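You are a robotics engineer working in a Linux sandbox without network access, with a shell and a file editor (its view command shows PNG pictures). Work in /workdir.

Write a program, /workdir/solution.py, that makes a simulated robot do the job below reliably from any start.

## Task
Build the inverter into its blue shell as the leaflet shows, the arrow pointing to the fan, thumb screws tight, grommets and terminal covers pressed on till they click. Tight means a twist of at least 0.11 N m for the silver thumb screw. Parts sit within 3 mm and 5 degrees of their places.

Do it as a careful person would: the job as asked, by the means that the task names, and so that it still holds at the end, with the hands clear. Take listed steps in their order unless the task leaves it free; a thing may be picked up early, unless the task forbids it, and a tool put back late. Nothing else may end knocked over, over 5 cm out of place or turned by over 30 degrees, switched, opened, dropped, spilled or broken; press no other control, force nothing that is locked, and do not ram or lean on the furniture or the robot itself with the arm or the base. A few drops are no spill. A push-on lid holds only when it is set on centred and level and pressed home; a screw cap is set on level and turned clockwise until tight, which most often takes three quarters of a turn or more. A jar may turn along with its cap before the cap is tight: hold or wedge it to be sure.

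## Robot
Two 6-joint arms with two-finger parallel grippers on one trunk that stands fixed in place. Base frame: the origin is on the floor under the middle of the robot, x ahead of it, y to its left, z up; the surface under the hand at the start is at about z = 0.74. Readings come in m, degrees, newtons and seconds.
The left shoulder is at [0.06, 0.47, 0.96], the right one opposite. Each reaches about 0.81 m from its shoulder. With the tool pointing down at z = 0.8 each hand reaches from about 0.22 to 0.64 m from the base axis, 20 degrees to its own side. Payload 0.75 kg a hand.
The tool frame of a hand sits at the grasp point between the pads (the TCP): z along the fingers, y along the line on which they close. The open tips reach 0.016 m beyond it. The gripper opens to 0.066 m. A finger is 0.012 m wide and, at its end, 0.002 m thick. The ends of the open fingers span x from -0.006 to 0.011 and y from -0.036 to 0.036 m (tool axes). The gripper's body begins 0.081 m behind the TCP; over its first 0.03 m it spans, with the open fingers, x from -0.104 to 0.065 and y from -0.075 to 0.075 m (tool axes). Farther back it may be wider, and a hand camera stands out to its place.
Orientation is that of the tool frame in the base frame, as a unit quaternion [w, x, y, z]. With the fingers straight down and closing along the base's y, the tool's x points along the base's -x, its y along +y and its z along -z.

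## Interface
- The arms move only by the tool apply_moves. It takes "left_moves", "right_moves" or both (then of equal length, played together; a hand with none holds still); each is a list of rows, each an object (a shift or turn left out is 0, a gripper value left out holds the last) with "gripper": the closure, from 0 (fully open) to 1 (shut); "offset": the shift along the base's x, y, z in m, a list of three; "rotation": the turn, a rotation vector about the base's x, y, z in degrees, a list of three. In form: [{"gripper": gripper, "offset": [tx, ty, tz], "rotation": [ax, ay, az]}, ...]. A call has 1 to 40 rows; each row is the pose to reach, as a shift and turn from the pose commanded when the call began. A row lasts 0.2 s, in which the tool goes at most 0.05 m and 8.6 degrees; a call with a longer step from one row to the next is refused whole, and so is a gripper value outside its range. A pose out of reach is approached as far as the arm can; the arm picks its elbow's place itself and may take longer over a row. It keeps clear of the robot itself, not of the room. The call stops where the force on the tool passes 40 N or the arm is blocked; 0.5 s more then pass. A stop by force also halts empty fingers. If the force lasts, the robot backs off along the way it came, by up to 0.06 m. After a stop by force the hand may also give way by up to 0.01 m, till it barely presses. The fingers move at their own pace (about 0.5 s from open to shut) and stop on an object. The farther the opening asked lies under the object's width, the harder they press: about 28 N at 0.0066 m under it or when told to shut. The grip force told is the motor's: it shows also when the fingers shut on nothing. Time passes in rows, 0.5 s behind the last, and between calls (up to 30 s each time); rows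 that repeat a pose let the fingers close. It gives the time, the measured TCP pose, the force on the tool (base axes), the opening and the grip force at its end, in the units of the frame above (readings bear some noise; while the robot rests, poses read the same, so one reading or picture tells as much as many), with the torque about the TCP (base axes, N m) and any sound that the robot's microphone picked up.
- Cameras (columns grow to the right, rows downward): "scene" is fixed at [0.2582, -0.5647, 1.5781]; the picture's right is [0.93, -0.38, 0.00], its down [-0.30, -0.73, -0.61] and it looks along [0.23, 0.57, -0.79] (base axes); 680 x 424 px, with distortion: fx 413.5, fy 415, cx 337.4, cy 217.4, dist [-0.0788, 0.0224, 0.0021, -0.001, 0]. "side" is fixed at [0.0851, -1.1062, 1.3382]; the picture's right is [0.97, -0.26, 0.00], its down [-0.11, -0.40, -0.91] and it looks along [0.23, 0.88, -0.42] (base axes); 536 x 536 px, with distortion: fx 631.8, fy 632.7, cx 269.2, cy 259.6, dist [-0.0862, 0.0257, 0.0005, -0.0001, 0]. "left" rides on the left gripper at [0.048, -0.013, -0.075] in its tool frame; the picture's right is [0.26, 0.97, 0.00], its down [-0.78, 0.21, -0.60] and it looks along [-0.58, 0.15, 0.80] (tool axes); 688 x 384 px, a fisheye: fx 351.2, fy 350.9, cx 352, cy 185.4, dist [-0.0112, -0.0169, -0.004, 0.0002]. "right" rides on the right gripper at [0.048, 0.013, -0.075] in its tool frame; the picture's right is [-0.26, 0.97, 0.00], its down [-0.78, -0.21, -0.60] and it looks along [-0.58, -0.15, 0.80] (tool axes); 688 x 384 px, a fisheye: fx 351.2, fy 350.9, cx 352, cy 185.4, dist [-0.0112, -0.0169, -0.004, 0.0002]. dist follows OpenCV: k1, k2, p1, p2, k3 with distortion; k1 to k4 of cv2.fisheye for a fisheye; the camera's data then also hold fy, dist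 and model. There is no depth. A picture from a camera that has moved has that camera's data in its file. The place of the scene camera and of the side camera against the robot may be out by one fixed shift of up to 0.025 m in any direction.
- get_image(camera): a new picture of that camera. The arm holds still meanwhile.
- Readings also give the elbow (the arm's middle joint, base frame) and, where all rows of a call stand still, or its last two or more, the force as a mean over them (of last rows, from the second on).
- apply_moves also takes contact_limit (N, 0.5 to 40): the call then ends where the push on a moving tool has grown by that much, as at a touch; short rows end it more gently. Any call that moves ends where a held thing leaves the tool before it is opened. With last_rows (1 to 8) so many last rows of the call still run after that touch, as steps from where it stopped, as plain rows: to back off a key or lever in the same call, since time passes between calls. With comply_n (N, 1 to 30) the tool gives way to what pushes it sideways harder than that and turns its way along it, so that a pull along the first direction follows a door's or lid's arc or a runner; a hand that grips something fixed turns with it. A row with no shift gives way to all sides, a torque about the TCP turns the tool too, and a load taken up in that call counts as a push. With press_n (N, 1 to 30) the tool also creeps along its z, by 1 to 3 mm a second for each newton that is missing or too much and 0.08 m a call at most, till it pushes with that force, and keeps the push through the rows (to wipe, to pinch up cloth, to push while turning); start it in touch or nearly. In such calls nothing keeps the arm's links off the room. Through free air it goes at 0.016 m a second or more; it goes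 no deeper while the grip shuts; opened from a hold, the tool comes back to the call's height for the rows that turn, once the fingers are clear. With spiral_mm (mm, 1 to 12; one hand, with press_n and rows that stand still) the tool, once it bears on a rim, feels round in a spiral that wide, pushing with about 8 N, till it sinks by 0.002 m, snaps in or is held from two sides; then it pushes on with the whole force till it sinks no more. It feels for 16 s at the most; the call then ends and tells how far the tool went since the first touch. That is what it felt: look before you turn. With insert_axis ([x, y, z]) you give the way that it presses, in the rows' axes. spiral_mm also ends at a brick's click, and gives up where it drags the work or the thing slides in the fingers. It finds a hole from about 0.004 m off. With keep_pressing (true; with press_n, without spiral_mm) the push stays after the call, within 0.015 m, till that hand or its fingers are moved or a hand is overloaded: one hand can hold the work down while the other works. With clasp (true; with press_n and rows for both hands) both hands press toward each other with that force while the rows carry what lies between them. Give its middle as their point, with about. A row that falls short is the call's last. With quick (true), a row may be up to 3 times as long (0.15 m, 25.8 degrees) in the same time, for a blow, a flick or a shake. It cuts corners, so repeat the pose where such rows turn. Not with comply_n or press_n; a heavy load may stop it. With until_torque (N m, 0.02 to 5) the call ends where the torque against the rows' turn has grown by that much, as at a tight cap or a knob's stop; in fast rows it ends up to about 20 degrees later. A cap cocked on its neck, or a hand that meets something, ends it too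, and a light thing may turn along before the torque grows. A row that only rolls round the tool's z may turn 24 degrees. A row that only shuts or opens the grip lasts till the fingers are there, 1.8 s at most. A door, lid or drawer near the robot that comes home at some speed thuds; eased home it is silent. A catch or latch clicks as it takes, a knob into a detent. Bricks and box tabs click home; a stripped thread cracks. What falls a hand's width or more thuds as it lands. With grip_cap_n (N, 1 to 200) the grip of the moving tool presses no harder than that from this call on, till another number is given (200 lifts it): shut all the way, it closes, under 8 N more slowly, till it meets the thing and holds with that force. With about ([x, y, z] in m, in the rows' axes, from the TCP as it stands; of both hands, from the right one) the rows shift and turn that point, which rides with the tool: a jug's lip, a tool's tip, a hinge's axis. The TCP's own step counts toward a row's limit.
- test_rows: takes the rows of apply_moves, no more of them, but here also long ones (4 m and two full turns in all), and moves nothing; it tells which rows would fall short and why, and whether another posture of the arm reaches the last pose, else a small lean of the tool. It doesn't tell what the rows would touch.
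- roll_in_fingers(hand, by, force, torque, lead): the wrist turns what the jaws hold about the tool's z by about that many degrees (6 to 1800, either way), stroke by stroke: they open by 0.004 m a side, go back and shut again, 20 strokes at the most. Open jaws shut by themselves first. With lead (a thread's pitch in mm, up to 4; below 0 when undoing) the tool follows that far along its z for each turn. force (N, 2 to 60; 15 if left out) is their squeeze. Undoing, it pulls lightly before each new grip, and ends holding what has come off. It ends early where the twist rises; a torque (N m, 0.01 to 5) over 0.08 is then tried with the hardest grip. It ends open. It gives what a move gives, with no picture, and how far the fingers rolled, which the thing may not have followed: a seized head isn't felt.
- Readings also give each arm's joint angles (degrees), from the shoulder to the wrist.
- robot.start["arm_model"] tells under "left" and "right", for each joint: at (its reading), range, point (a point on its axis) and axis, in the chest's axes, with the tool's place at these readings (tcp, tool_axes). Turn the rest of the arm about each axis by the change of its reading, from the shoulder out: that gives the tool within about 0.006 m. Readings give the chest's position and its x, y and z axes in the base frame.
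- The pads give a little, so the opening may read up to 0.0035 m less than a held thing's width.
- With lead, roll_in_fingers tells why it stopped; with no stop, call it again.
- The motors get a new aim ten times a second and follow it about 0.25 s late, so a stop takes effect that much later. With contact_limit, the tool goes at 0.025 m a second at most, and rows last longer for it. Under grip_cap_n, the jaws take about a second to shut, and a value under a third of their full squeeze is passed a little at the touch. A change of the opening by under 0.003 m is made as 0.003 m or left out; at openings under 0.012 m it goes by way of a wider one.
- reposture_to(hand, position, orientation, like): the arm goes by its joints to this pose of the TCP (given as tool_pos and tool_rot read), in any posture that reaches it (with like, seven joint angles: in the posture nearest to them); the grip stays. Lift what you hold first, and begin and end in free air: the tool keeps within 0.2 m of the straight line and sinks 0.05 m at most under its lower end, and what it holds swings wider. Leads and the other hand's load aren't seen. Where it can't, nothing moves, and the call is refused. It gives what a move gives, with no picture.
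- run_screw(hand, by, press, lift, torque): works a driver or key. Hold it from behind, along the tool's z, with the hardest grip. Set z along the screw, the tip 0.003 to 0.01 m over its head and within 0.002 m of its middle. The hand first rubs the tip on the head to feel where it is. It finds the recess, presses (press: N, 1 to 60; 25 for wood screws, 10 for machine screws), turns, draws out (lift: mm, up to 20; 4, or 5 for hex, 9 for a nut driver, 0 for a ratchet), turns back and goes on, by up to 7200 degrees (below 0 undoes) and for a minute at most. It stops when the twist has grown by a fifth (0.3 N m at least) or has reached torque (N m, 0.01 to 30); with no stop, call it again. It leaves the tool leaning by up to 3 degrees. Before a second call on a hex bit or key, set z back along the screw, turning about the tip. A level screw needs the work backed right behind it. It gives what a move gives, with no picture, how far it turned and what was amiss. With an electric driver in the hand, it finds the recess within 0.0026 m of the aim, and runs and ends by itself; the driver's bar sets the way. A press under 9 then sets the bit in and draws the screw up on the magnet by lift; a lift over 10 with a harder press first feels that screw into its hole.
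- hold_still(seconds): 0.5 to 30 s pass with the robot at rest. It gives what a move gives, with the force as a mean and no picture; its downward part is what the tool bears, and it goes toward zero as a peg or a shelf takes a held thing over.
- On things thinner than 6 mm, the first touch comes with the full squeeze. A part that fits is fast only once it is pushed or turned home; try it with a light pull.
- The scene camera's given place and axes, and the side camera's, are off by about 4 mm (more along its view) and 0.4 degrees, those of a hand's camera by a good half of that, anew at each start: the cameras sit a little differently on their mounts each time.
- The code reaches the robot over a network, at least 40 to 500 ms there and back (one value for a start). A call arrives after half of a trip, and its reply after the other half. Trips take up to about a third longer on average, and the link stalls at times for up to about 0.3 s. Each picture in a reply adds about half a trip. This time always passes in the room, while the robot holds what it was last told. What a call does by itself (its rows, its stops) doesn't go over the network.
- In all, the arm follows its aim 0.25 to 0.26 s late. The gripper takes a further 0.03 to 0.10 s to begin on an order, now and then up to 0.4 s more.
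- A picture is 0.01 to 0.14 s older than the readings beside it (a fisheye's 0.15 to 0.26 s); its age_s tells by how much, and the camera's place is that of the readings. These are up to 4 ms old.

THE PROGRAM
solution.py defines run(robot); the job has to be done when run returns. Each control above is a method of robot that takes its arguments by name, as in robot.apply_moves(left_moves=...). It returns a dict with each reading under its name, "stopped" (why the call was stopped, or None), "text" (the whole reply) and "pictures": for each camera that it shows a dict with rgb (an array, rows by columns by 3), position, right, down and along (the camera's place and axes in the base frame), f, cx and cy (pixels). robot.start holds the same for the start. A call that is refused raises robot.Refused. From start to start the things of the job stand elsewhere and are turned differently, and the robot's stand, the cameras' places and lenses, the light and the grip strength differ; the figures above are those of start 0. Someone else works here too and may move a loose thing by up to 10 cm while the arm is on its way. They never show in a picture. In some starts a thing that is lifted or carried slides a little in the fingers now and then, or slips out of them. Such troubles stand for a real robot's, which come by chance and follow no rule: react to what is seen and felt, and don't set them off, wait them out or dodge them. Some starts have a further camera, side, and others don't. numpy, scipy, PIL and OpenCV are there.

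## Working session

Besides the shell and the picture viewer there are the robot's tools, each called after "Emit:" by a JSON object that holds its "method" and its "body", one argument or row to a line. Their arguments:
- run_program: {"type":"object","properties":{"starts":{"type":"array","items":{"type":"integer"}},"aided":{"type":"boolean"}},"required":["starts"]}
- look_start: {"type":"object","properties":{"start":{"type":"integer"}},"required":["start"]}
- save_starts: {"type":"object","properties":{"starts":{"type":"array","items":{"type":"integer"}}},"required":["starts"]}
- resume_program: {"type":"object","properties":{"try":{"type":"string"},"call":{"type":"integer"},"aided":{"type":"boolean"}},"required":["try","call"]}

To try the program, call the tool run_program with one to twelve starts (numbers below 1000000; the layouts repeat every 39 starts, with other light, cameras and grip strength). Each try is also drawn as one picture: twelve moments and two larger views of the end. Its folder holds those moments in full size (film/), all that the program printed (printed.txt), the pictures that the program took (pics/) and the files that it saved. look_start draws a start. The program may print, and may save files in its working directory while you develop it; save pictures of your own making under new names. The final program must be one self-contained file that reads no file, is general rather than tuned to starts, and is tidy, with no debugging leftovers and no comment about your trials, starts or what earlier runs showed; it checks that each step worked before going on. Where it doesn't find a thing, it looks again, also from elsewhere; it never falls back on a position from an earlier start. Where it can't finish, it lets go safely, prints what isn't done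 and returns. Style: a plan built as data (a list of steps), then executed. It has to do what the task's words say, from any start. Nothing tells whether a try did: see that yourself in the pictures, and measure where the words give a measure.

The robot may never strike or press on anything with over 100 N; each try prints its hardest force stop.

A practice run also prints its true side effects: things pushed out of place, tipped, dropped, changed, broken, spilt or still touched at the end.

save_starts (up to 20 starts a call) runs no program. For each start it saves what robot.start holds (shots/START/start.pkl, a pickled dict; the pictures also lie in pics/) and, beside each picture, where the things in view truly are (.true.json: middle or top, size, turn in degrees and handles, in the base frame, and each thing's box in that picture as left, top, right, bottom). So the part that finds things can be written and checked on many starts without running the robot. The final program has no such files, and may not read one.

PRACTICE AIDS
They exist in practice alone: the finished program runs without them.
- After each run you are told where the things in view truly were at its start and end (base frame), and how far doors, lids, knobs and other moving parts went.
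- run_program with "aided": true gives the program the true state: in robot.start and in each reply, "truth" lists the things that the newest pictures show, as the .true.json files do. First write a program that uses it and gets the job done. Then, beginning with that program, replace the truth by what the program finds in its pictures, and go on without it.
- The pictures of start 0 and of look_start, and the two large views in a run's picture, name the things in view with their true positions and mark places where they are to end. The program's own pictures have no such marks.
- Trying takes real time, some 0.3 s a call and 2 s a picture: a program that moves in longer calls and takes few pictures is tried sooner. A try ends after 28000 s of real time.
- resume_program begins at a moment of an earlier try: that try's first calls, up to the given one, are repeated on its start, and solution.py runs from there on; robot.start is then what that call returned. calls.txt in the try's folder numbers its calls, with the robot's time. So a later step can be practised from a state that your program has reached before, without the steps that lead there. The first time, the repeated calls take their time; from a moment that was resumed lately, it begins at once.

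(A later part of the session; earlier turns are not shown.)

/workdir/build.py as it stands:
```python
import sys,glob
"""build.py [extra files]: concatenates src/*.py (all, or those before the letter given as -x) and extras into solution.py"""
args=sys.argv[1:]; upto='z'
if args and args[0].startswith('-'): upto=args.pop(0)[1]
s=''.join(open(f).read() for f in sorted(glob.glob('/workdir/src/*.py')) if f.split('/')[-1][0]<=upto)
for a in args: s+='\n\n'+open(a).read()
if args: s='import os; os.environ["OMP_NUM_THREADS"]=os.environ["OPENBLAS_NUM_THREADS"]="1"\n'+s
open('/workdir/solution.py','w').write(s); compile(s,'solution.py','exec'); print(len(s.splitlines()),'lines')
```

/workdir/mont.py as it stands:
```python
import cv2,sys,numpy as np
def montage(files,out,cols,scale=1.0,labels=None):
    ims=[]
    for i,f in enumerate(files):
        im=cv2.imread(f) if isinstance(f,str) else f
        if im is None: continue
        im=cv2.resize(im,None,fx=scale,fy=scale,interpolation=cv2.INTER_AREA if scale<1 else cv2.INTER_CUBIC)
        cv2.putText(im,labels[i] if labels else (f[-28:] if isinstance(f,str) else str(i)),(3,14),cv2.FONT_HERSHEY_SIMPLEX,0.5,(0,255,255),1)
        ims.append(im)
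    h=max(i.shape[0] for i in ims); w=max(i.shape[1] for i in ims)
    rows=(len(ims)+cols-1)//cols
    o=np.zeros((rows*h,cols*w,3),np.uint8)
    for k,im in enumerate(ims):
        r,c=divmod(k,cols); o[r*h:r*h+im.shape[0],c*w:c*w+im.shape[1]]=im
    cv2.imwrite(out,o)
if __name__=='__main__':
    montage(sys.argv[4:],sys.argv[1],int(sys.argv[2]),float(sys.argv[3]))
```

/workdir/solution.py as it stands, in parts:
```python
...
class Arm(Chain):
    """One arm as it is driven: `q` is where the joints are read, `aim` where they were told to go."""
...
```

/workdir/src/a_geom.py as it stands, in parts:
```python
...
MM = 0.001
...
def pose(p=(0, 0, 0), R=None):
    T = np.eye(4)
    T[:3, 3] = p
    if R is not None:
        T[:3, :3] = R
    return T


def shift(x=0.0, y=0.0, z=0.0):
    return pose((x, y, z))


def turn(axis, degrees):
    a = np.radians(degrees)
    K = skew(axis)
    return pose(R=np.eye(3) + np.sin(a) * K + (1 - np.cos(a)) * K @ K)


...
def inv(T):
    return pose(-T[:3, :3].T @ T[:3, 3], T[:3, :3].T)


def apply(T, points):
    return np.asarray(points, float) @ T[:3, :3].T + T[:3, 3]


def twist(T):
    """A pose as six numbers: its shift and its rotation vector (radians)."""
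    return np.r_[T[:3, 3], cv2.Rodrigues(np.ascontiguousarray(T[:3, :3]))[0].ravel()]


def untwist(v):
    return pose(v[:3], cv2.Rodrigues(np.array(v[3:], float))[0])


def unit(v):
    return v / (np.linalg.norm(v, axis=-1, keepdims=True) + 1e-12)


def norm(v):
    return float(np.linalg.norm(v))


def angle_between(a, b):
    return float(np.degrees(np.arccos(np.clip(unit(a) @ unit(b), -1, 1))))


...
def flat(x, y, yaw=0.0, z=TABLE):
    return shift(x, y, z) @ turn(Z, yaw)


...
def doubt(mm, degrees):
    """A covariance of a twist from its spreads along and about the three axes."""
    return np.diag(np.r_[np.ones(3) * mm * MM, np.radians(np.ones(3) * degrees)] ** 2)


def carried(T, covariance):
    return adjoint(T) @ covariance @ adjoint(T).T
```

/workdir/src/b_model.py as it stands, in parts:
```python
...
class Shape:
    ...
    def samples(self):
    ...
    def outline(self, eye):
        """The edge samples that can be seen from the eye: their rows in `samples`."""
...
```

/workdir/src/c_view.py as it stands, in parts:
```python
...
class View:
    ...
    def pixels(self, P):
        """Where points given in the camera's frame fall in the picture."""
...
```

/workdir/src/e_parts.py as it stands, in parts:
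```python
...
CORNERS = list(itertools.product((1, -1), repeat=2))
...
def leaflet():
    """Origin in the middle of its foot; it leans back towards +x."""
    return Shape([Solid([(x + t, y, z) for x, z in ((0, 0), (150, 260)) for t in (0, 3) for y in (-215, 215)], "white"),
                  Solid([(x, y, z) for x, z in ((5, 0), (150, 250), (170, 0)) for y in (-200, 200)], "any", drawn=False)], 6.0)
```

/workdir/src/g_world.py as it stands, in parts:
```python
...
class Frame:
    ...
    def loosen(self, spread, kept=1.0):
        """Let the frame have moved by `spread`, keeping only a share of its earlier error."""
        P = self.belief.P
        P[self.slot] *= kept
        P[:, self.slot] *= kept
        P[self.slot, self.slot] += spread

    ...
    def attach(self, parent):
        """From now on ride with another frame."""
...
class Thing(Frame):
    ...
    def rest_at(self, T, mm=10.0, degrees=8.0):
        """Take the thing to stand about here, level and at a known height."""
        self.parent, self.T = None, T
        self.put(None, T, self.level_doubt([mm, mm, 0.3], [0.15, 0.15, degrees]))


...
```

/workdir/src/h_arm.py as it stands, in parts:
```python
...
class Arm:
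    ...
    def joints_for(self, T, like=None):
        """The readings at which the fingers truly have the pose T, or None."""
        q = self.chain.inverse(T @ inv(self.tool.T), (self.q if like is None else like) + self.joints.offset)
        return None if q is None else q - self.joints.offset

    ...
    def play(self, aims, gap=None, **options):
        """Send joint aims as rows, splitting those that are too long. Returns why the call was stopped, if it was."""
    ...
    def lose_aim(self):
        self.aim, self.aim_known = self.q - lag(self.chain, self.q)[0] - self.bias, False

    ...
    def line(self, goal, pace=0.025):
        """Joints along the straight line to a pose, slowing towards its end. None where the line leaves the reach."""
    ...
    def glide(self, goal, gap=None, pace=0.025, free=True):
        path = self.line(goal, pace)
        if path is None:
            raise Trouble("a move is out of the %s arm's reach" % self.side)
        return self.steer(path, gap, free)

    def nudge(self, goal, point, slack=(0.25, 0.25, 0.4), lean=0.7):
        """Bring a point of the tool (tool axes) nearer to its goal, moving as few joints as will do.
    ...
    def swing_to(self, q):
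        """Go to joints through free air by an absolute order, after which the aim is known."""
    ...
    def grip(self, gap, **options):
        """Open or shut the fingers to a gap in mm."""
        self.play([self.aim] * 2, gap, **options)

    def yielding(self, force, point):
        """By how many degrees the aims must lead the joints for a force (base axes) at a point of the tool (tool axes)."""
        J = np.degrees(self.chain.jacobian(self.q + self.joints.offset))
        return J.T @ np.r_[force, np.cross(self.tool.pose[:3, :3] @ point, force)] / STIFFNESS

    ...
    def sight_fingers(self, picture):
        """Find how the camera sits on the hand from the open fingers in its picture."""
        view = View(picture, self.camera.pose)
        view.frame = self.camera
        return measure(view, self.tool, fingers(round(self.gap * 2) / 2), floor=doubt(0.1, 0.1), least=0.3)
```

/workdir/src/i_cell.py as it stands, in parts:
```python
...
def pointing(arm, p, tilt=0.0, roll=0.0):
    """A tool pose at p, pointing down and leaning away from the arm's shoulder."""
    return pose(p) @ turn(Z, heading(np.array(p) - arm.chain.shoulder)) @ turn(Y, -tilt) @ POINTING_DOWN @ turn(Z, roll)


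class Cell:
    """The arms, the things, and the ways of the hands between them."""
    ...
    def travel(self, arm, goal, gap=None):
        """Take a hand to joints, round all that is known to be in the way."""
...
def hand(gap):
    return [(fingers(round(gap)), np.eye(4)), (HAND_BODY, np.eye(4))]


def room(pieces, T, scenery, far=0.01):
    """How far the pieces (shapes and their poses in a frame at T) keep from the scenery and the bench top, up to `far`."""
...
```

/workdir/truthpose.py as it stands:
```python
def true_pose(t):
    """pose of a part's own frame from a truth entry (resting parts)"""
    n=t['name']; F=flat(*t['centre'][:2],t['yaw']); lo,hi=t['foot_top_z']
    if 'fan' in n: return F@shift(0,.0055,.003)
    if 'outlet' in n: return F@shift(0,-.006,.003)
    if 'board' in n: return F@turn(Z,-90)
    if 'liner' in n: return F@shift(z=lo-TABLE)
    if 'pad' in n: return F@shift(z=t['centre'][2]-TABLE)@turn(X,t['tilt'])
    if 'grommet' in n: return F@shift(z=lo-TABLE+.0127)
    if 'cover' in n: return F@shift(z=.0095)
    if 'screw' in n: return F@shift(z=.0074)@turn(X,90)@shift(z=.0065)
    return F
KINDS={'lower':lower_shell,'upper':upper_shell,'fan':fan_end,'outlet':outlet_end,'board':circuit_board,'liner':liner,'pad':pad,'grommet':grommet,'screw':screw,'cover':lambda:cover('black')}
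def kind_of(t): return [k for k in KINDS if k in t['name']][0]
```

```bash
cd /workdir && cat > src/j_grasp.py <<'E'


# ---------------------------------------------------------------- choosing grasps

Grasp = namedtuple("Grasp", "T width opening cost")  # T: the tool's pose in the part's frame
Stance = namedtuple("Stance", "cost pose q")  # pose: the part's
Way = namedtuple("Way", "cost arm grasp pick place")


def pinches(point, closing, width, depth, tilts=(0,), spare=12, cost=0.0, down=-Z):
    """Grasps of a spot that is `width` mm across, the fingertips `depth` mm past it, at tilts about the closing line."""
    return [Grasp(pose(np.array(point) * MM, np.c_[np.cross(y, down), y, down]) @ turn(Y, tilt) @ pose(depth * MM * Z - PINCH),
                  width, min(width + spare, FINGER_TRAVEL), cost)
            for y in (closing, -closing) for tilt in tilts]


def spins(T, count):
    """The poses that look the same for a part with that many like sides about its z."""
    return [T @ turn(Z, 360 * k / count) for k in range(count)]


def effort(q, T):
    """How much harder than at ease it is to work at these joints."""
    over = np.maximum(0, [(45 - q[2]) / 22, (q[2] - 145) / 15, (35 - q[4]) / 18, (q[4] - 105) / 12,
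                          (abs(q[3]) - 70) / 60, (abs(q[5]) - 130) / 30])
    return over @ over + (angle_between(T[:3, 2], -Z) / 50) ** 2


def stances(arm, grasp, poses):
    """The poses of a part at which an arm reaches a grasp on it, the easiest first."""
    found = []
    for at in poses:
        T = at @ grasp.T
        q = arm.joints_for(T, EASY) if T[2, 2] < -0.35 else None
        if q is not None:
            found.append(Stance(effort(q, T), at, q))
    return sorted(found, key=lambda s: s.cost)


def crowding(arm, grasp, stance, scenery, back):
    """The cost of what stands near the open hand at a stance and on its way back from there; infinite if it touches."""
    T = stance.pose @ grasp.T
    pieces = hand(grasp.opening)
    least = room(pieces[:1], T, scenery, 0.006)
    if least < 0.001 or arm.joints_for(pose(0.04 * back) @ T, stance.q) is None:
        return np.inf
    least = min([least] + [room(pieces[:1], pose(d * back) @ T, scenery, 0.006) for d in (0.008, 0.02, 0.04)])
    body = room(pieces[1:], T, scenery, 0.012)
    return np.inf if least < 0.001 or body < 0 else ((0.006 - least) / 0.004) ** 2 + ((0.012 - body) / 0.012) ** 2


def best_stance(found, extra, limit=np.inf):
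    """The best of some stances once a further cost is counted that is dear to reckon."""
    best = Stance(limit, None, None)
    for stance in found:
        if stance.cost >= best.cost - 0.15:
            break
        cost = stance.cost + extra(stance)
        if cost < best.cost:
            best = stance._replace(cost=cost)
    return best if best.pose is not None else None


def best_way(cell, thing, grasps, starts, goals, arms=None, back=Z, scenery=None, limit=np.inf):
    """The easiest way to take a thing from one of the poses `starts` to one of `goals` in one grasp, or None."""
    scenery = cell.scenery([thing]) if scenery is None else scenery
    options = []
    for arm, grasp in itertools.product(arms or cell.arms, grasps):
        picks = stances(arm, grasp, starts)
        places = stances(arm, grasp, goals) if picks else []
        if places:
            options.append((grasp.cost + picks[0].cost + places[0].cost, arm, grasp, picks, places))
    best = Way(limit, None, None, None, None)
    for least, arm, grasp, picks, places in sorted(options, key=lambda o: o[0]):
        if least >= best.cost - 0.1:
            break
        pick = best_stance(picks, lambda s: crowding(arm, grasp, s, scenery, -(s.pose @ grasp.T)[:3, 2]),
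                           best.cost - grasp.cost - places[0].cost)
        place = pick and best_stance(places, lambda s: crowding(arm, grasp, s, scenery, back), best.cost - grasp.cost - pick.cost)
        if place:
            best = Way(grasp.cost + pick.cost + place.cost, arm, grasp, pick, place)
    return best if best.arm else None
E
cat > src/k_skill.py <<'E'


# ---------------------------------------------------------------- picking up and putting down

def calibrate(cell):
    for arm in cell.arms:
        if not arm.sight_fingers(cell.robot.start["pictures"][arm.side])[1]:
            arm.sight_fingers(cell.robot.get_image(camera=arm.side)["pictures"][arm.side])


def settle(arm, goal, point, within=0.6, tries=4, slack=(0.25, 0.25, 0.6)):
    """Nudge a point of the tool towards where the goal has it. Returns the miss that is left (mm, base axes)."""
    for k in range(tries + 1):
        miss = (apply(goal, point) - apply(arm.tool.pose, point)) / MM
        if norm(miss * min(slack) / slack) < within or k == tries or not arm.nudge(goal, point, slack):
            return miss


def pick(cell, thing, way, lift=0.03, squeeze=0.0):
    """Take hold of a thing and lift it."""
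    arm, grasp = way.arm, way.grasp
    spin = inv(thing.pose) @ way.pick.pose

    def goal(short):
        return thing.pose @ spin @ grasp.T @ shift(z=-short)

    cell.travel(arm, arm.joints_for(goal(0.04), way.pick.q), grasp.opening)
    cell.observe(arm)
    arm.glide(goal(0.015))
    cell.observe(arm)
    arm.glide(goal(0), pace=0.006, free=False)
    settle(arm, goal(0), PINCH, 1.0, 2)
    arm.grip(squeeze)
    now = twist(inv(grasp.T @ pose(PINCH)) @ inv(thing.pose @ spin) @ arm.tool.pose @ pose(PINCH)) * (1, 0, 1, 0, 1, 0)
    held = pose(PINCH) @ inv(untwist(now)) @ inv(grasp.T @ pose(PINCH)) @ inv(spin)
    thing.put(arm.tool, held, carried(inv(held) @ pose(PINCH), doubt([1.2, 0.4, 1.2], [1.5, 3, 1.5])))
    arm.load = thing
    arm.glide(shift(z=lift) @ arm.tool.pose, pace=0.012, free=False)
    cell.observe(arm)
    return spin


def let_go(cell, arm, gap, back, parent=None, spread=doubt(1.5, 2.0)):
    thing = arm.load
    arm.grip(gap)
    thing.attach(parent)
    thing.loosen(spread)
    arm.load, arm.bias = None, np.zeros(6)
    arm.glide(pose(back) @ arm.tool.pose, pace=0.012, free=False)
E
cat > exp/hook.py <<'E'
import pickle,time as _time
np.set_printoptions(linewidth=200,precision=2,suppress=True)
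SIX=np.array([1e3,1e3,1e3,57.3,57.3,57.3])
NOTE=['']; COUNT=[0]; LOG=open('log.txt','w')
def say(*a):
    print(*a,file=LOG); LOG.flush()
def _overlay(view,items,scale=1.5):
    im=cv2.resize((255*(view.rgb[:,:,::-1]/255.)**.75).astype(np.uint8),None,fx=scale,fy=scale,interpolation=cv2.INTER_CUBIC)
    for shape,T,col in items:
        Tc=inv(view.T)@T; P=apply(Tc,shape.samples[shape.outline(inv(Tc)[:3,3]),:3]); uv=((view.pixels(P[P[:,2]>.01])+.5)*scale).astype(int)
        uv=uv[(uv>=0).all(1)&(uv<im.shape[1::-1]).all(1)]; im[uv[:,1],uv[:,0]]=col
    return im
_observe=Cell.observe
def observe(self,arm,*a,**k):
    before={t:t.pose for t in self.things}; tool=arm.tool.pose
    v=_observe(self,arm,*a,**k); COUNT[0]+=1
    im=_overlay(v,[(t.shape,t.pose,(0,255,255) if t is arm.load else (0,255,0)) for t in v.fits]+[(t.shape,t.pose,(0,0,255)) for t in v.missed])
    cv2.putText(im,f'{COUNT[0]} {NOTE[0]} t={arm.reply["time"]} gap={arm.gap:.1f}',(5,im.shape[0]-8),0,.6,(255,255,255),1); cv2.imwrite(f'o{COUNT[0]:03d}.jpg',im,[1,88])
    def mv(t): return norm((apply(inv(arm.tool.pose)@t.pose,t.shape.middle)-apply(inv(tool)@before[t],t.shape.middle)))*1e3
    say(f' o{COUNT[0]} {arm.side[0]} '+' '.join(f'{t.name}:{f.cover:.2f}/{mv(t):.1f}' for t,f in v.fits.items() if t in before)+' | '+' '.join(f'{t.name}:{f.cover:.2f}({f.seen})' for t,f in v.missed.items() if f.seen>12))
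    pickle.dump(dict(T=v.T,M=arm.camera.T,gap=arm.gap,side=arm.side,things=[(t.name,t.pose) for t in self.things],load=arm.load and self.things.index(arm.load),pic=CALLS['pic']),open(f'o{COUNT[0]:03d}.pkl','wb')) if KEEP else 0
    return v
Cell.observe=observe
KEEP=False; CALLS={}
_read=Arm.read
def read(self,reply):
    _read(self,reply); known=('time','left','right','chest')
    extra=[l for l in reply['text'].split('\n') if l and not l.startswith(known)]
    if extra and reply['time']>0: say('   !!',reply['time'],' | '.join(extra)[:400])
Arm.read=read
def note(*a): NOTE[0]=' '.join(str(x) for x in a); say('==',NOTE[0])
E
cat > exp/aid.py <<'E'
exec_true=None
E
cat truthpose.py > exp/aid.py; cat >> exp/aid.py <<'E'
def setup(robot):
    cell=Cell(robot); calibrate(cell); P={}
    for t in robot.start['truth']:
        k=kind_of(t); th=cell.add(k,KINDS[k]()); th.rest_at(true_pose(t),5,.1 if k in('grommet','cover') else 2); P.setdefault(k,[]).append(th)
        if k in('fan','outlet'): th.loosen(doubt(1,[3,.3,.3]))
        if k=='pad': th.loosen(doubt(1,[10,.3,.3]))
        if k=='liner': th.loosen(doubt(1,.3))
    dx,dy=P['liner'][0].pose[:2,3]-(.475,.295)
    for n,f,T in (('strip',strip,flat(.31+dx,.02+dy,90)),('rack',rack,flat(.52+dx,-.2385+dy)),('stand',stand,flat(.51+dx,.295+dy,-90))):
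        P[n]=[cell.add(n,f())]; P[n][0].rest_at(T,5,1)
    cell.add('leaflet',leaflet()).rest_at(flat(.66+dx,dy),.1,.1)
    for a in cell.arms: a.swing_to(a.joints_for(pointing(a,(0.33,-0.43*a.chain.sense,0.98)),EASY))
    note('calib')
    for a in cell.arms:
        cell.observe(a); c=P['lower'][0].pose[:3,3]*[1,1,0]
        for roll,z in ((90,.93),(-60,.9)):
            q=next(q for q in (a.joints_for(pointing(a,c+[0,0,z]+unit(a.chain.shoulder-c)*[k,k,0],15,roll),EASY) for k in (.06,.1,.14,.18)) if q is not None); cell.travel(a,q); cell.observe(a)
    return cell,P
def state(a,tag=''):
    say(f'  {tag} t={a.reply["time"]} tip={apply(a.tool.pose,PINCH)*1e3} F={a.force} gap={a.gap:.1f} grip={a.reply[a.side+"_grasp_force"]} q-aim={a.q-a.aim} bias={a.bias}')
def rel(th,T): return twist(inv(T)@th.pose)*SIX
E
cat > exp/e1.py <<'E'
def run(robot):
    cell,P=setup(robot); shell=P['lower'][0]; L,R=cell.arms
    holes=[shift(a*.07,b*.061,.0085+.0043) for a,b in CORNERS]
    G=pinches((0,0,0),Y,15,3,(0,15,-15,30,-30),spare=10)[:5]
    for n in range(4):
        ways=[(best_way(cell,g,G,spins(g.pose,18),[T for h in holes for T in spins(shell.pose@h,12)]),g) for g in P['grommet']]
        ways=[w for w in ways if w[0]]
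        if not ways: break
        way,g=min(ways,key=lambda w:w[0].cost); a=way.arm; P['grommet'].remove(g)
        seat=inv(shell.pose)@way.place.pose; holes=[h for h in holes if norm((h-seat)[:3,3])>.01]
        note('grommet',n,a.side,round(way.cost,2),way.pick.q.round(),way.place.q.round())
        spin=pick(cell,g,way); state(a,'picked'); say('  inhand',twist(way.grasp.T@g.T@spin)*SIX)
        off=[(0,0),(0,0),(1.5,0),(0,-2)][n]
        def goal(h): return shell.pose@shift(off[0]*MM,off[1]*MM,h)@seat@inv(g.T@spin)
        tip=apply(g.T,(0,0,-.0127))
        def where(): return (apply(inv(shell.pose)@a.tool.pose,tip)-seat[:3,3])*1e3+[0,0,12.7]
        cell.travel(a,a.joints_for(goal(.035),way.place.q)); cell.observe(a); say('  at',where())
        a.glide(goal(.011)); say('  at',where()); cell.observe(a); say('  at',where()); say('  settled',settle(a,goal(.0105),tip,.5),where()); cell.observe(a); say('  at',where())
        if n==0:
            for h in (.008,.006,.004,.002,0):
                a.glide(goal(h),pace=.001,free=False); state(a,f'h={h} {where()}')
            cell.observe(a); base=a.aim
            for F in (5,10,15,20,25,30):
                a.play([base+a.yielding(-F*Z,tip)]*2); state(a,f'F={F} {where()}')
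            cell.observe(a); a.play([base]*2)
        else:
            a.read(robot.apply_moves(**{a.side+'_moves':[{}]*3},press_n=20,spiral_mm=3,insert_axis=[0,0,-1])); a.lose_aim(); state(a,f'spiral {where()}'); cell.observe(a); say('  at',where())
        let_go(cell,a,way.grasp.opening,.04*Z,shell); cell.observe(a); say('  result',twist(inv(seat)@g.T@spin)*SIX)
E
python build.py exp/hook.py exp/aid.py exp/e1.py
```

```text
1281 lines
```

Emit:
{"method": "run_program", "body": {
  "starts": [9,27],
  "aided": true
}}

```text
start 9: the program ran to its end; ended at 158 s after 73 calls; force stops 0; side effects: none; picture: runs/011_start9/film.png
truly, at the start (base frame, m): blue lower shell middle [0.41, -0.03, 0.769], turned -90.0 degrees; pale green insulating liner middle [0.425, 0.245, 0.758], turned -90.0 degrees; tested circuit board middle [0.295, 0.281, 0.764], turned 3.0 degrees; pink thermal pad middle [0.51, 0.245, 0.758], turned -90.0 degrees; blue finned upper shell middle [0.302, -0.332, 0.761], turned -84.0 degrees; black fan end middle [0.47, -0.248, 0.771], turned -180.0 degrees; black outlet end middle [0.47, -0.32, 0.77], turned 0.0 degrees; black rubber grommet middle [0.535, -0.065, 0.749], turned 121.0 degrees; silver thumb screw middle [0.367, -0.18, 0.747], turned 47.0 degrees; black rubber grommet middle [0.311, 0.13, 0.749], turned 40.0 degrees; silver thumb screw middle [0.23, -0.097, 0.747], turned 158.0 degrees; black rubber grommet middle [0.21, 0.047, 0.749], turned 29.0 degrees; silver thumb screw middle [0.386, -0.227, 0.747], turned -3.0 degrees; black rubber grommet middle [0.305, -0.095, 0.749], turned 112.0 degrees; silver thumb screw middle [0.448, -0.4, 0.747], turned -94.0 degrees; black terminal cover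 middle [0.665, -0.213, 0.749], turned -140.0 degrees
truly, at the end (base frame, m): blue lower shell middle [0.411, -0.03, 0.769], turned -90.0 degrees; pale green insulating liner middle [0.425, 0.245, 0.758], turned -90.0 degrees; tested circuit board middle [0.295, 0.281, 0.764], turned 3.0 degrees; pink thermal pad middle [0.51, 0.245, 0.758], turned -90.0 degrees; blue finned upper shell middle [0.302, -0.332, 0.761], turned -84.0 degrees; black fan end middle [0.47, -0.248, 0.771], turned -180.0 degrees; black outlet end middle [0.47, -0.32, 0.77], turned 0.0 degrees; black rubber grommet middle [0.535, -0.065, 0.749], turned 121.0 degrees; silver thumb screw middle [0.367, -0.18, 0.747], turned 47.0 degrees; black rubber grommet middle [0.331, 0.04, 0.749], turned 22.0 degrees; silver thumb screw middle [0.23, -0.097, 0.747], turned 158.0 degrees; black rubber grommet middle [0.21, 0.047, 0.749], turned 29.0 degrees; silver thumb screw middle [0.386, -0.227, 0.747], turned -3.0 degrees; black rubber grommet middle [0.472, -0.1, 0.749], turned 0.0 degrees; silver thumb screw middle [0.448, -0.4, 0.747], turned -94.0 degrees; black terminal cover middle [0.665, -0.213, 0.749], turned -140.0 degrees

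start 27: the program ran to its end; ended at 33 s after 13 calls; force stops 0; side effects: none; picture: runs/011_start27/film.png
truly, at the start (base frame, m): blue lower shell middle [0.388, -0.063, 0.769], turned 91.0 degrees; pale green insulating liner middle [0.425, 0.245, 0.758], turned -90.0 degrees; tested circuit board middle [0.298, 0.236, 0.764], turned -19.0 degrees; pink thermal pad middle [0.49, 0.241, 0.745], turned -88.0 degrees; blue finned upper shell middle [0.343, -0.472, 0.761], turned 93.0 degrees; black fan end middle [0.47, -0.249, 0.771], turned 180.0 degrees; black outlet end middle [0.47, -0.32, 0.77], turned 0.0 degrees; black rubber grommet middle [0.54, -0.044, 0.749], turned 99.0 degrees; silver thumb screw middle [0.323, 0.105, 0.747], turned 103.0 degrees; black rubber grommet middle [0.537, 0.005, 0.749], turned -156.0 degrees; silver thumb screw middle [0.258, -0.213, 0.747], turned -85.0 degrees; black rubber grommet middle [0.218, 0.037, 0.749], turned 100.0 degrees; silver thumb screw middle [0.402, 0.094, 0.747], turned -140.0 degrees; black rubber grommet middle [0.21, -0.059, 0.749], turned -29.0 degrees; silver thumb screw middle [0.354, -0.299, 0.747], turned -62.0 degrees; black terminal cover middle [0.659, -0.304, 0.749], turned 76.0 degrees
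truly, at the end (base frame, m): blue lower shell middle [0.388, -0.063, 0.769], turned 91.0 degrees; pale green insulating liner middle [0.425, 0.245, 0.758], turned -90.0 degrees; tested circuit board middle [0.298, 0.236, 0.764], turned -19.0 degrees; pink thermal pad middle [0.49, 0.241, 0.745], turned -88.0 degrees; blue finned upper shell middle [0.343, -0.472, 0.761], turned 93.0 degrees; black fan end middle [0.47, -0.249, 0.771], turned 180.0 degrees; black outlet end middle [0.47, -0.32, 0.77], turned 0.0 degrees; black rubber grommet middle [0.54, -0.044, 0.749], turned 99.0 degrees; silver thumb screw middle [0.323, 0.105, 0.747], turned 103.0 degrees; black rubber grommet middle [0.537, 0.005, 0.749], turned -156.0 degrees; silver thumb screw middle [0.258, -0.213, 0.747], turned -85.0 degrees; black rubber grommet middle [0.218, 0.037, 0.749], turned 100.0 degrees; silver thumb screw middle [0.402, 0.094, 0.747], turned -140.0 degrees; black rubber grommet middle [0.21, -0.059, 0.749], turned -29.0 degrees; silver thumb screw middle [0.354, -0.299, 0.747], turned -62.0 degrees; black terminal cover middle [0.659, -0.304, 0.749], turned 76.0 degrees
```

```bash
cd /workdir && wc -l src/* | tail -12; cut -c1-260 runs/011_start9/log.txt; cat > m.py <<'E'
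import sys,glob
from mont import *
run=glob.glob(f'runs/{sys.argv[1]}*')[0]; ns=[]
for a in sys.argv[2].split(','):
    ns+=list(range(int(a.split('-')[0]),int(a.split('-')[1])+1)) if '-' in a else [int(a)]
sc=float(sys.argv[3]) if len(sys.argv)>3 else (1 if len(ns)<=4 else .66)
montage([f'{run}/o{n:03d}.jpg' for n in ns],'v/a.png',2 if sc>.7 else 3,sc,['']*len(ns))
E
python m.py 011_start9 7-15
```

```text
  103 src/a_geom.py
  100 src/b_model.py
   96 src/c_view.py
   92 src/d_fit.py
  146 src/e_parts.py
   66 src/f_arm.py
  119 src/g_world.py
  196 src/h_arm.py
  131 src/i_cell.py
   82 src/j_grasp.py
   49 src/k_skill.py
 1180 total
== calib
 o1 l board:0.69/8.5 liner:0.85/9.9 | 
 o2 l lower:0.71/7.0 strip:0.99/7.0 grommet:0.98/7.0 | leaflet:0.00(41)
 o3 l lower:0.62/3.4 board:0.68/3.7 liner:0.93/3.9 stand:0.94/2.4 fan:0.80/3.0 grommet:0.98/3.1 grommet:0.98/2.8 | leaflet:0.19(67)
 o4 r upper:1.00/21.0 | 
 o5 r lower:0.64/8.8 strip:0.99/8.2 upper:0.75/5.8 fan:0.66/9.3 grommet:0.97/8.3 | leaflet:0.20(105) screw:0.25(112)
 o6 r lower:0.67/1.2 strip:0.98/2.5 | leaflet:0.21(34) screw:0.15(126)
== grommet 0 right 1.38 [ 55.  36.  95.   4.  50. -57.] [40. 55. 58.  4. 68. 40.]
 o7 r lower:0.56/0.8 strip:0.89/1.0 grommet:0.65/1.5 grommet:0.99/0.7 | leaflet:0.33(15) screw:0.14(129) grommet:0.00(19)
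 o8 r lower:0.40/1.2 strip:0.90/1.5 grommet:0.74/1.7 grommet:0.98/1.4 | screw:0.09(76) grommet:0.00(15)
 o9 r grommet:0.85/1.3 lower:0.56/0.6 strip:0.85/0.6 | leaflet:0.29(24) screw:0.22(111)
  picked t=49.7 tip=[307.24 -96.4  782.13] F=[-0.5 -1.  -5.6] gap=12.8 grip=33.4 q-aim=[-0.06  2.44  0.74 -0.11 -0.35 -0.14] bias=[ 0.02 -0.02  0.2   0.1  -0.25  0.09]
  inhand [ 1.65 -0.04 -0.86  0.16 -0.14 -0.  ]
 o10 r grommet:0.96/0.4 lower:0.51/1.2 rack:0.97/2.2 fan:0.51/1.0 outlet:0.92/1.6 | leaflet:0.00(16) screw:0.38(50)
  at [ 4.13  0.9  34.41]
  at [-2.21  0.41 13.61]
 o11 r grommet:0.84/0.1 lower:0.53/0.3 rack:0.96/0.3 fan:0.43/0.3 outlet:0.83/0.4 | leaflet:0.00(16)
  at [-2.12  0.69 13.52]
  settled [ 0.46 -0.91  0.11] [-0.98 -0.6  10.67]
 o12 r grommet:0.82/0.1 lower:0.54/0.6 rack:0.94/0.5 fan:0.48/0.4 outlet:0.93/0.5 | leaflet:0.00(15)
  at [-0.74 -0.45 10.17]
  h=0.008 [-1.11  0.19  8.32] t=67.7 tip=[471.21 -99.29 759.1 ] F=[-1.8 -1.   3.3] gap=13.4 grip=32.9 q-aim=[ 0.19  0.63 -0.29 -0.14  0.57  0.28] bias=[-0.04  0.05  0.22  0.1   0.18  0.04]
  h=0.006 [-1.08  0.32  7.7 ] t=69.3 tip=[471.35 -99.32 758.49] F=[-1.3 -0.2  4.9] gap=13.4 grip=32.6 q-aim=[ 0.15  0.55 -0.41  0.12  0.8   0.17] bias=[-0.04  0.05  0.22  0.1   0.18  0.04]
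  h=0.004 [-0.96  0.67  6.46] t=71.3 tip=[471.64 -99.44 757.24] F=[0.1 1.8 8.1] gap=13.4 grip=32.7 q-aim=[ 0.2   0.31 -0.09  0.3   0.51 -0.33] bias=[-0.04  0.05  0.22  0.1   0.18  0.04]
  h=0.002 [-1.23  0.53  5.44] t=73.3 tip=[471.5  -99.2  756.22] F=[-9.  -6.8  7. ] gap=13.4 grip=32.9 q-aim=[ 0.2   0.14  0.05  0.07  0.45 -0.33] bias=[-0.04  0.05  0.22  0.1   0.18  0.04]
  h=0 [-1.06  0.68  4.76] t=75.6 tip=[471.63 -99.37 755.54] F=[-9.5 -7.5  9. ] gap=13.4 grip=33.2 q-aim=[ 0.2  -0.06  0.32 -0.01  0.45 -0.31] bias=[-0.04  0.05  0.22  0.1   0.18  0.04]
 o13 r grommet:0.66/0.0 lower:0.52/0.5 rack:0.91/0.7 fan:0.50/0.7 | leaflet:0.00(14)
  F=5 [-0.97  0.69  3.79] t=77.5 tip=[471.68 -99.44 754.57] F=[-1.2 -0.4 16. ] gap=13.4 grip=32.7 q-aim=[ 0.2  -0.65  0.14  0.02  0.13 -0.34] bias=[-0.04  0.05  0.22  0.1   0.18  0.04]
  F=10 [-0.91  0.61  3.35] t=78.8 tip=[471.62 -99.53 754.14] F=[ 4.9  5.6 19. ] gap=13.4 grip=33.2 q-aim=[ 0.14 -1.24 -0.14  0.2   0.05 -0.24] bias=[-0.04  0.05  0.22  0.1   0.18  0.04]
  F=15 [-0.66  0.45  1.67] t=80.0 tip=[471.45 -99.77 752.45] F=[ 4.   4.3 18.2] gap=13.4 grip=33.0 q-aim=[ 0.15 -1.79 -0.24  0.15 -0.29  0.01] bias=[-0.04  0.05  0.22  0.1   0.18  0.04]
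   !! 81.2 heard: snap
  F=20 [-0.73  0.44 -0.22] t=81.2 tip=[471.42 -99.68 750.56] F=[ 2.2  3.3 21. ] gap=13.4 grip=32.3 q-aim=[ 0.18 -2.17 -0.65  0.09 -0.41  0.06] bias=[-0.04  0.05  0.22  0.1   0.18  0.04]
  F=25 [-0.63  0.44 -0.32] t=82.4 tip=[471.43 -99.78 750.47] F=[-0.2 -0.2 25.1] gap=13.4 grip=33.2 q-aim=[ 0.18 -2.77 -0.98  0.08 -0.42  0.06] bias=[-0.04  0.05  0.22  0.1   0.18  0.04]
  F=30 [-0.58  0.45 -0.4 ] t=83.6 tip=[471.43 -99.82 750.38] F=[ 5.2  5.2 27.5] gap=13.4 grip=33.3 q-aim=[ 0.21 -3.33 -1.38 -0.   -0.36  0.01] bias=[-0.04  0.05  0.22  0.1   0.18  0.04]
 o14 r lower:0.50/0.3 rack:0.92/0.5 fan:0.73/0.5 | grommet:0.33(52) leaflet:0.00(13)
 o15 r lower:0.56/0.5 rack:0.90/0.7 outlet:0.88/1.0 grommet:0.82/0.7 | leaflet:0.00(15) fan:0.35(192) screw:0.25(57)
  result [ 0.41  0.14 -0.62  0.52  0.16 -0.26]
== grommet 1 left 1.38 [ 52.  33. 103.   0.  46.  92.] [  56.   47.   74.    0.   60. -125.]
 o16 l lower:0.69/2.1 board:0.58/2.3 liner:0.78/2.5 stand:0.93/1.7 pad:0.61/1.1 grommet:0.99/1.9 | 
 o17 l lower:0.74/0.9 liner:0.67/1.1 stand:0.95/1.0 grommet:0.99/0.8 | board:0.34(44)
 o18 l grommet:0.96/0.2 lower:0.69/0.8 board:0.56/0.9 liner:0.75/0.9 stand:0.91/0.9 | 
  picked t=112.8 tip=[312.73 129.81 782.18] F=[-0.4  1.2 -5.5] gap=12.8 grip=33.2 q-aim=[ 0.14  2.52  0.34 -0.14 -0.11  0.16] bias=[ 0.01 -0.23  0.09  0.   -0.14 -0.01]
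  inhand [ 0.06  0.14 -2.59 -0.15 -0.11 -0.01]
 o19 l grommet:0.95/0.2 lower:0.69/1.5 strip:0.86/1.0 upper:0.74/1.7 grommet:0.40/0.7 | board:0.35(187) screw:0.21(28)
  at [ 1.06 -2.74 32.54]
  at [-3.22 -0.89  8.26]
 o20 l grommet:0.68/0.0 lower:0.58/1.8 strip:1.00/1.9 upper:0.59/1.9 board:0.42/1.7 grommet:0.83/1.4 | 
  at [-4.09  0.73  7.76]
  settled [-0.16  0.37 -0.43] [ 0.32  0.14 11.16]
 o21 l grommet:0.69/0.0 lower:0.61/2.4 strip:0.98/2.4 upper:0.56/2.6 board:0.46/2.2 grommet:0.78/2.3 | 
  at [-0.62  2.18 10.52]
   !! 152.2 the left tool went since the first touch: [0.0001, -0.0003, -0.002]
  spiral [ 0.79 -0.32  5.8 ] t=152.2 tip=[351.37  38.96 758.18] F=[ 3.7 -9.9 10.8] gap=13.4 grip=33.4 q-aim=[ 0.07  1.56  0.35  0.   -0.13  0.02] bias=[ 0.07 -0.09  0.12  0.   -0.13  0.02]
 o22 l lower:0.52/1.9 strip:1.00/2.0 upper:0.74/2.3 board:0.46/1.7 grommet:0.87/1.9 | grommet:0.02(51)
  at [-0.19  1.26  5.65]
 o23 l lower:0.66/2.5 strip:0.99/2.6 upper:0.73/2.8 board:0.42/2.5 grommet:0.85/2.8 | screw:0.00(21) grommet:0.08(98)
  result [ 1.58  0.16  5.52  1.7  -0.09 -1.53]
```

View /workdir/v/a.png

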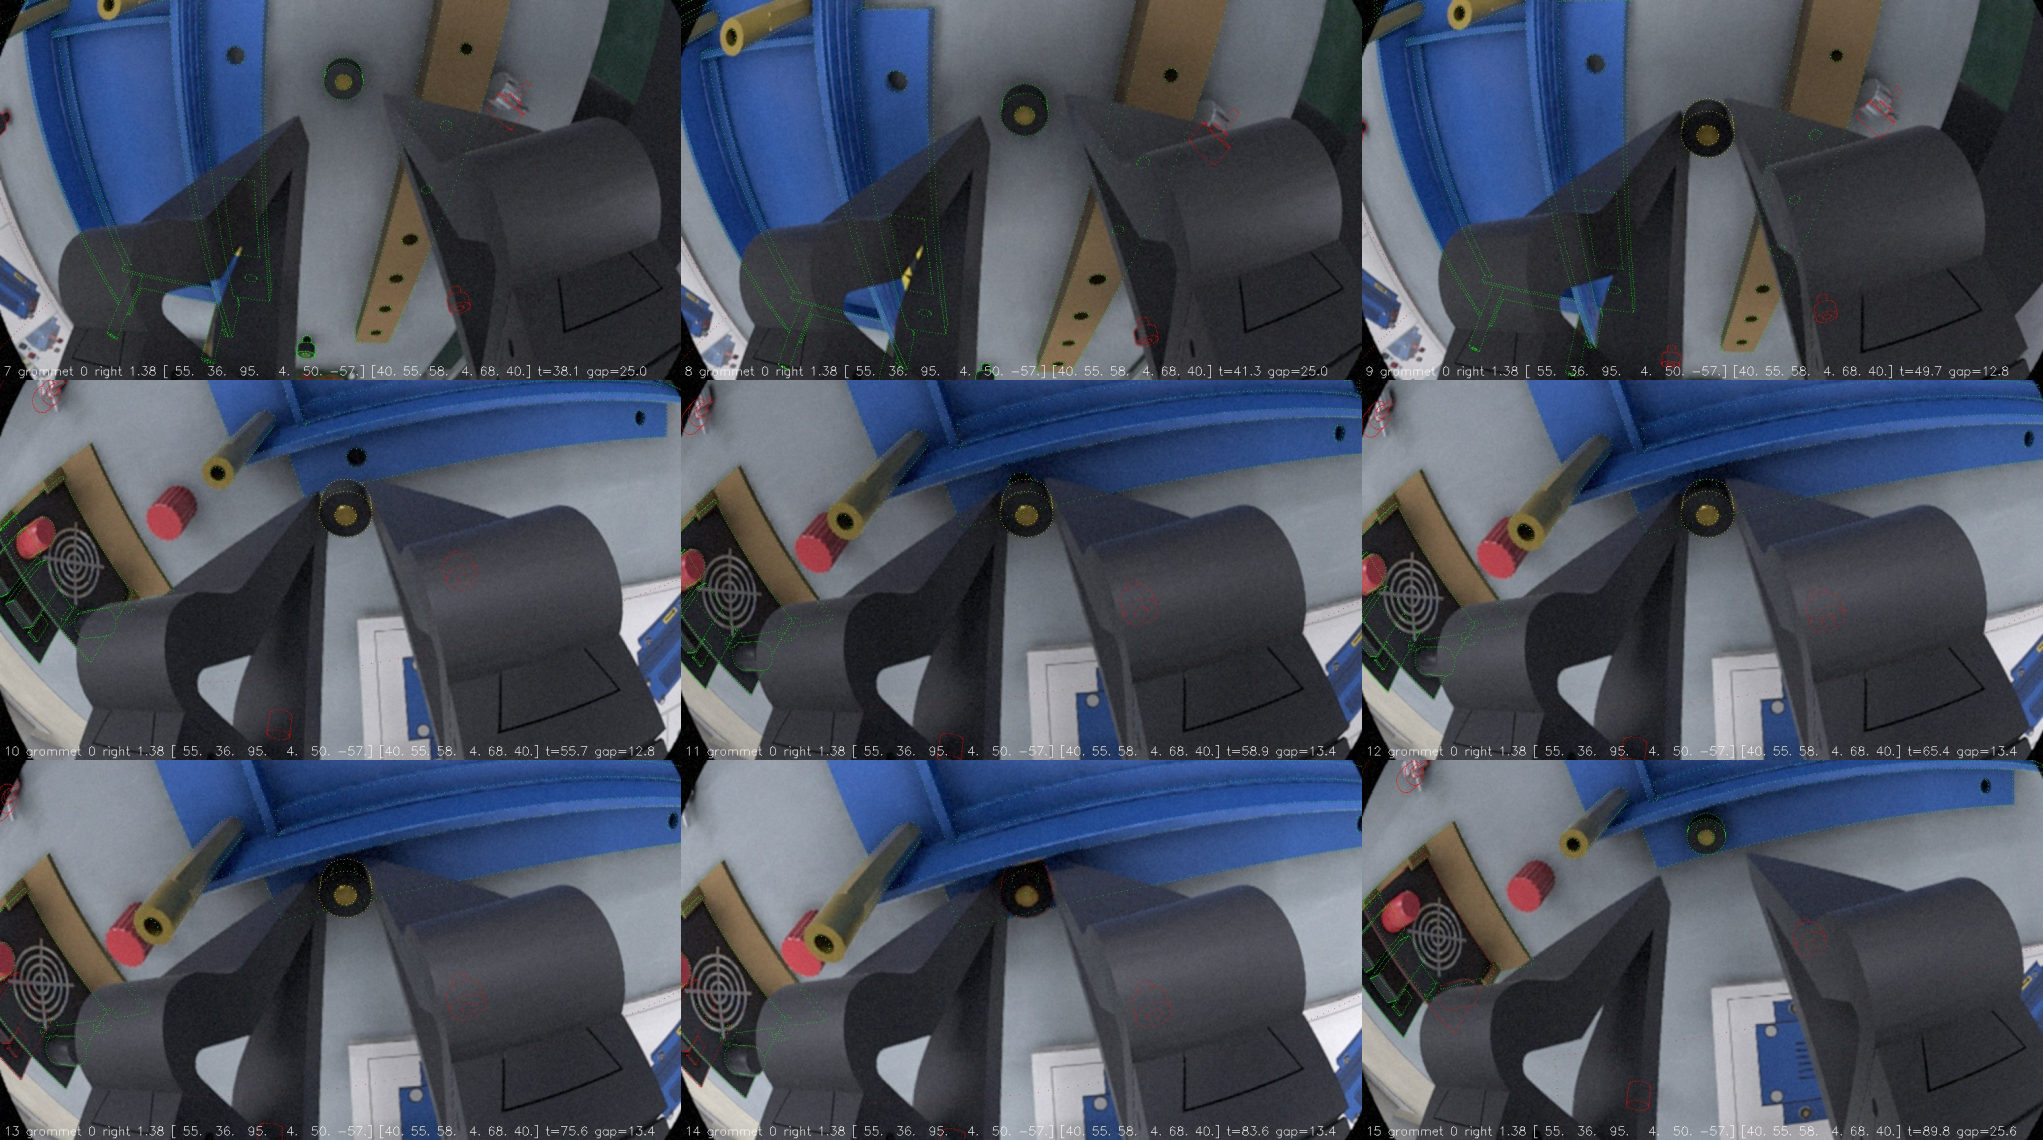

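```bash
cd /workdir && python m.py 011_start9 20-23; tail -22 runs/011_start9/calls.txt | tr '\n' ';'; cat runs/011_start27/log.txt | tail -3
```

```text
52 102.2 s apply_moves;53 102.5 s get_image;54 105.1 s apply_moves;55 106.9 s apply_moves;56 108.7 s apply_moves;57 110.1 s apply_moves;58 112.8 s apply_moves;59 113.1 s get_image;60 122.1 s apply_moves;61 122.4 s get_image;62 125.4 s apply_moves;63 125.7 s get_image;64 128.5 s apply_moves;65 130.7 s apply_moves;66 132.1 s apply_moves;67 133.7 s apply_moves;68 134.0 s get_image;69 152.2 s apply_moves;70 152.5 s get_image;71 155.2 s apply_moves;72 157.8 s apply_moves;73 158.1 s get_image; o4 r upper:0.90/17.1 | 
 o5 r lower:0.64/3.5 strip:0.98/5.9 rack:0.43/2.4 fan:0.61/2.6 | leaflet:0.09(106) screw:0.15(154)
 o6 r lower:0.62/2.5 strip:0.96/3.1 grommet:0.96/2.8 grommet:0.93/4.9 | leaflet:0.11(63)
```

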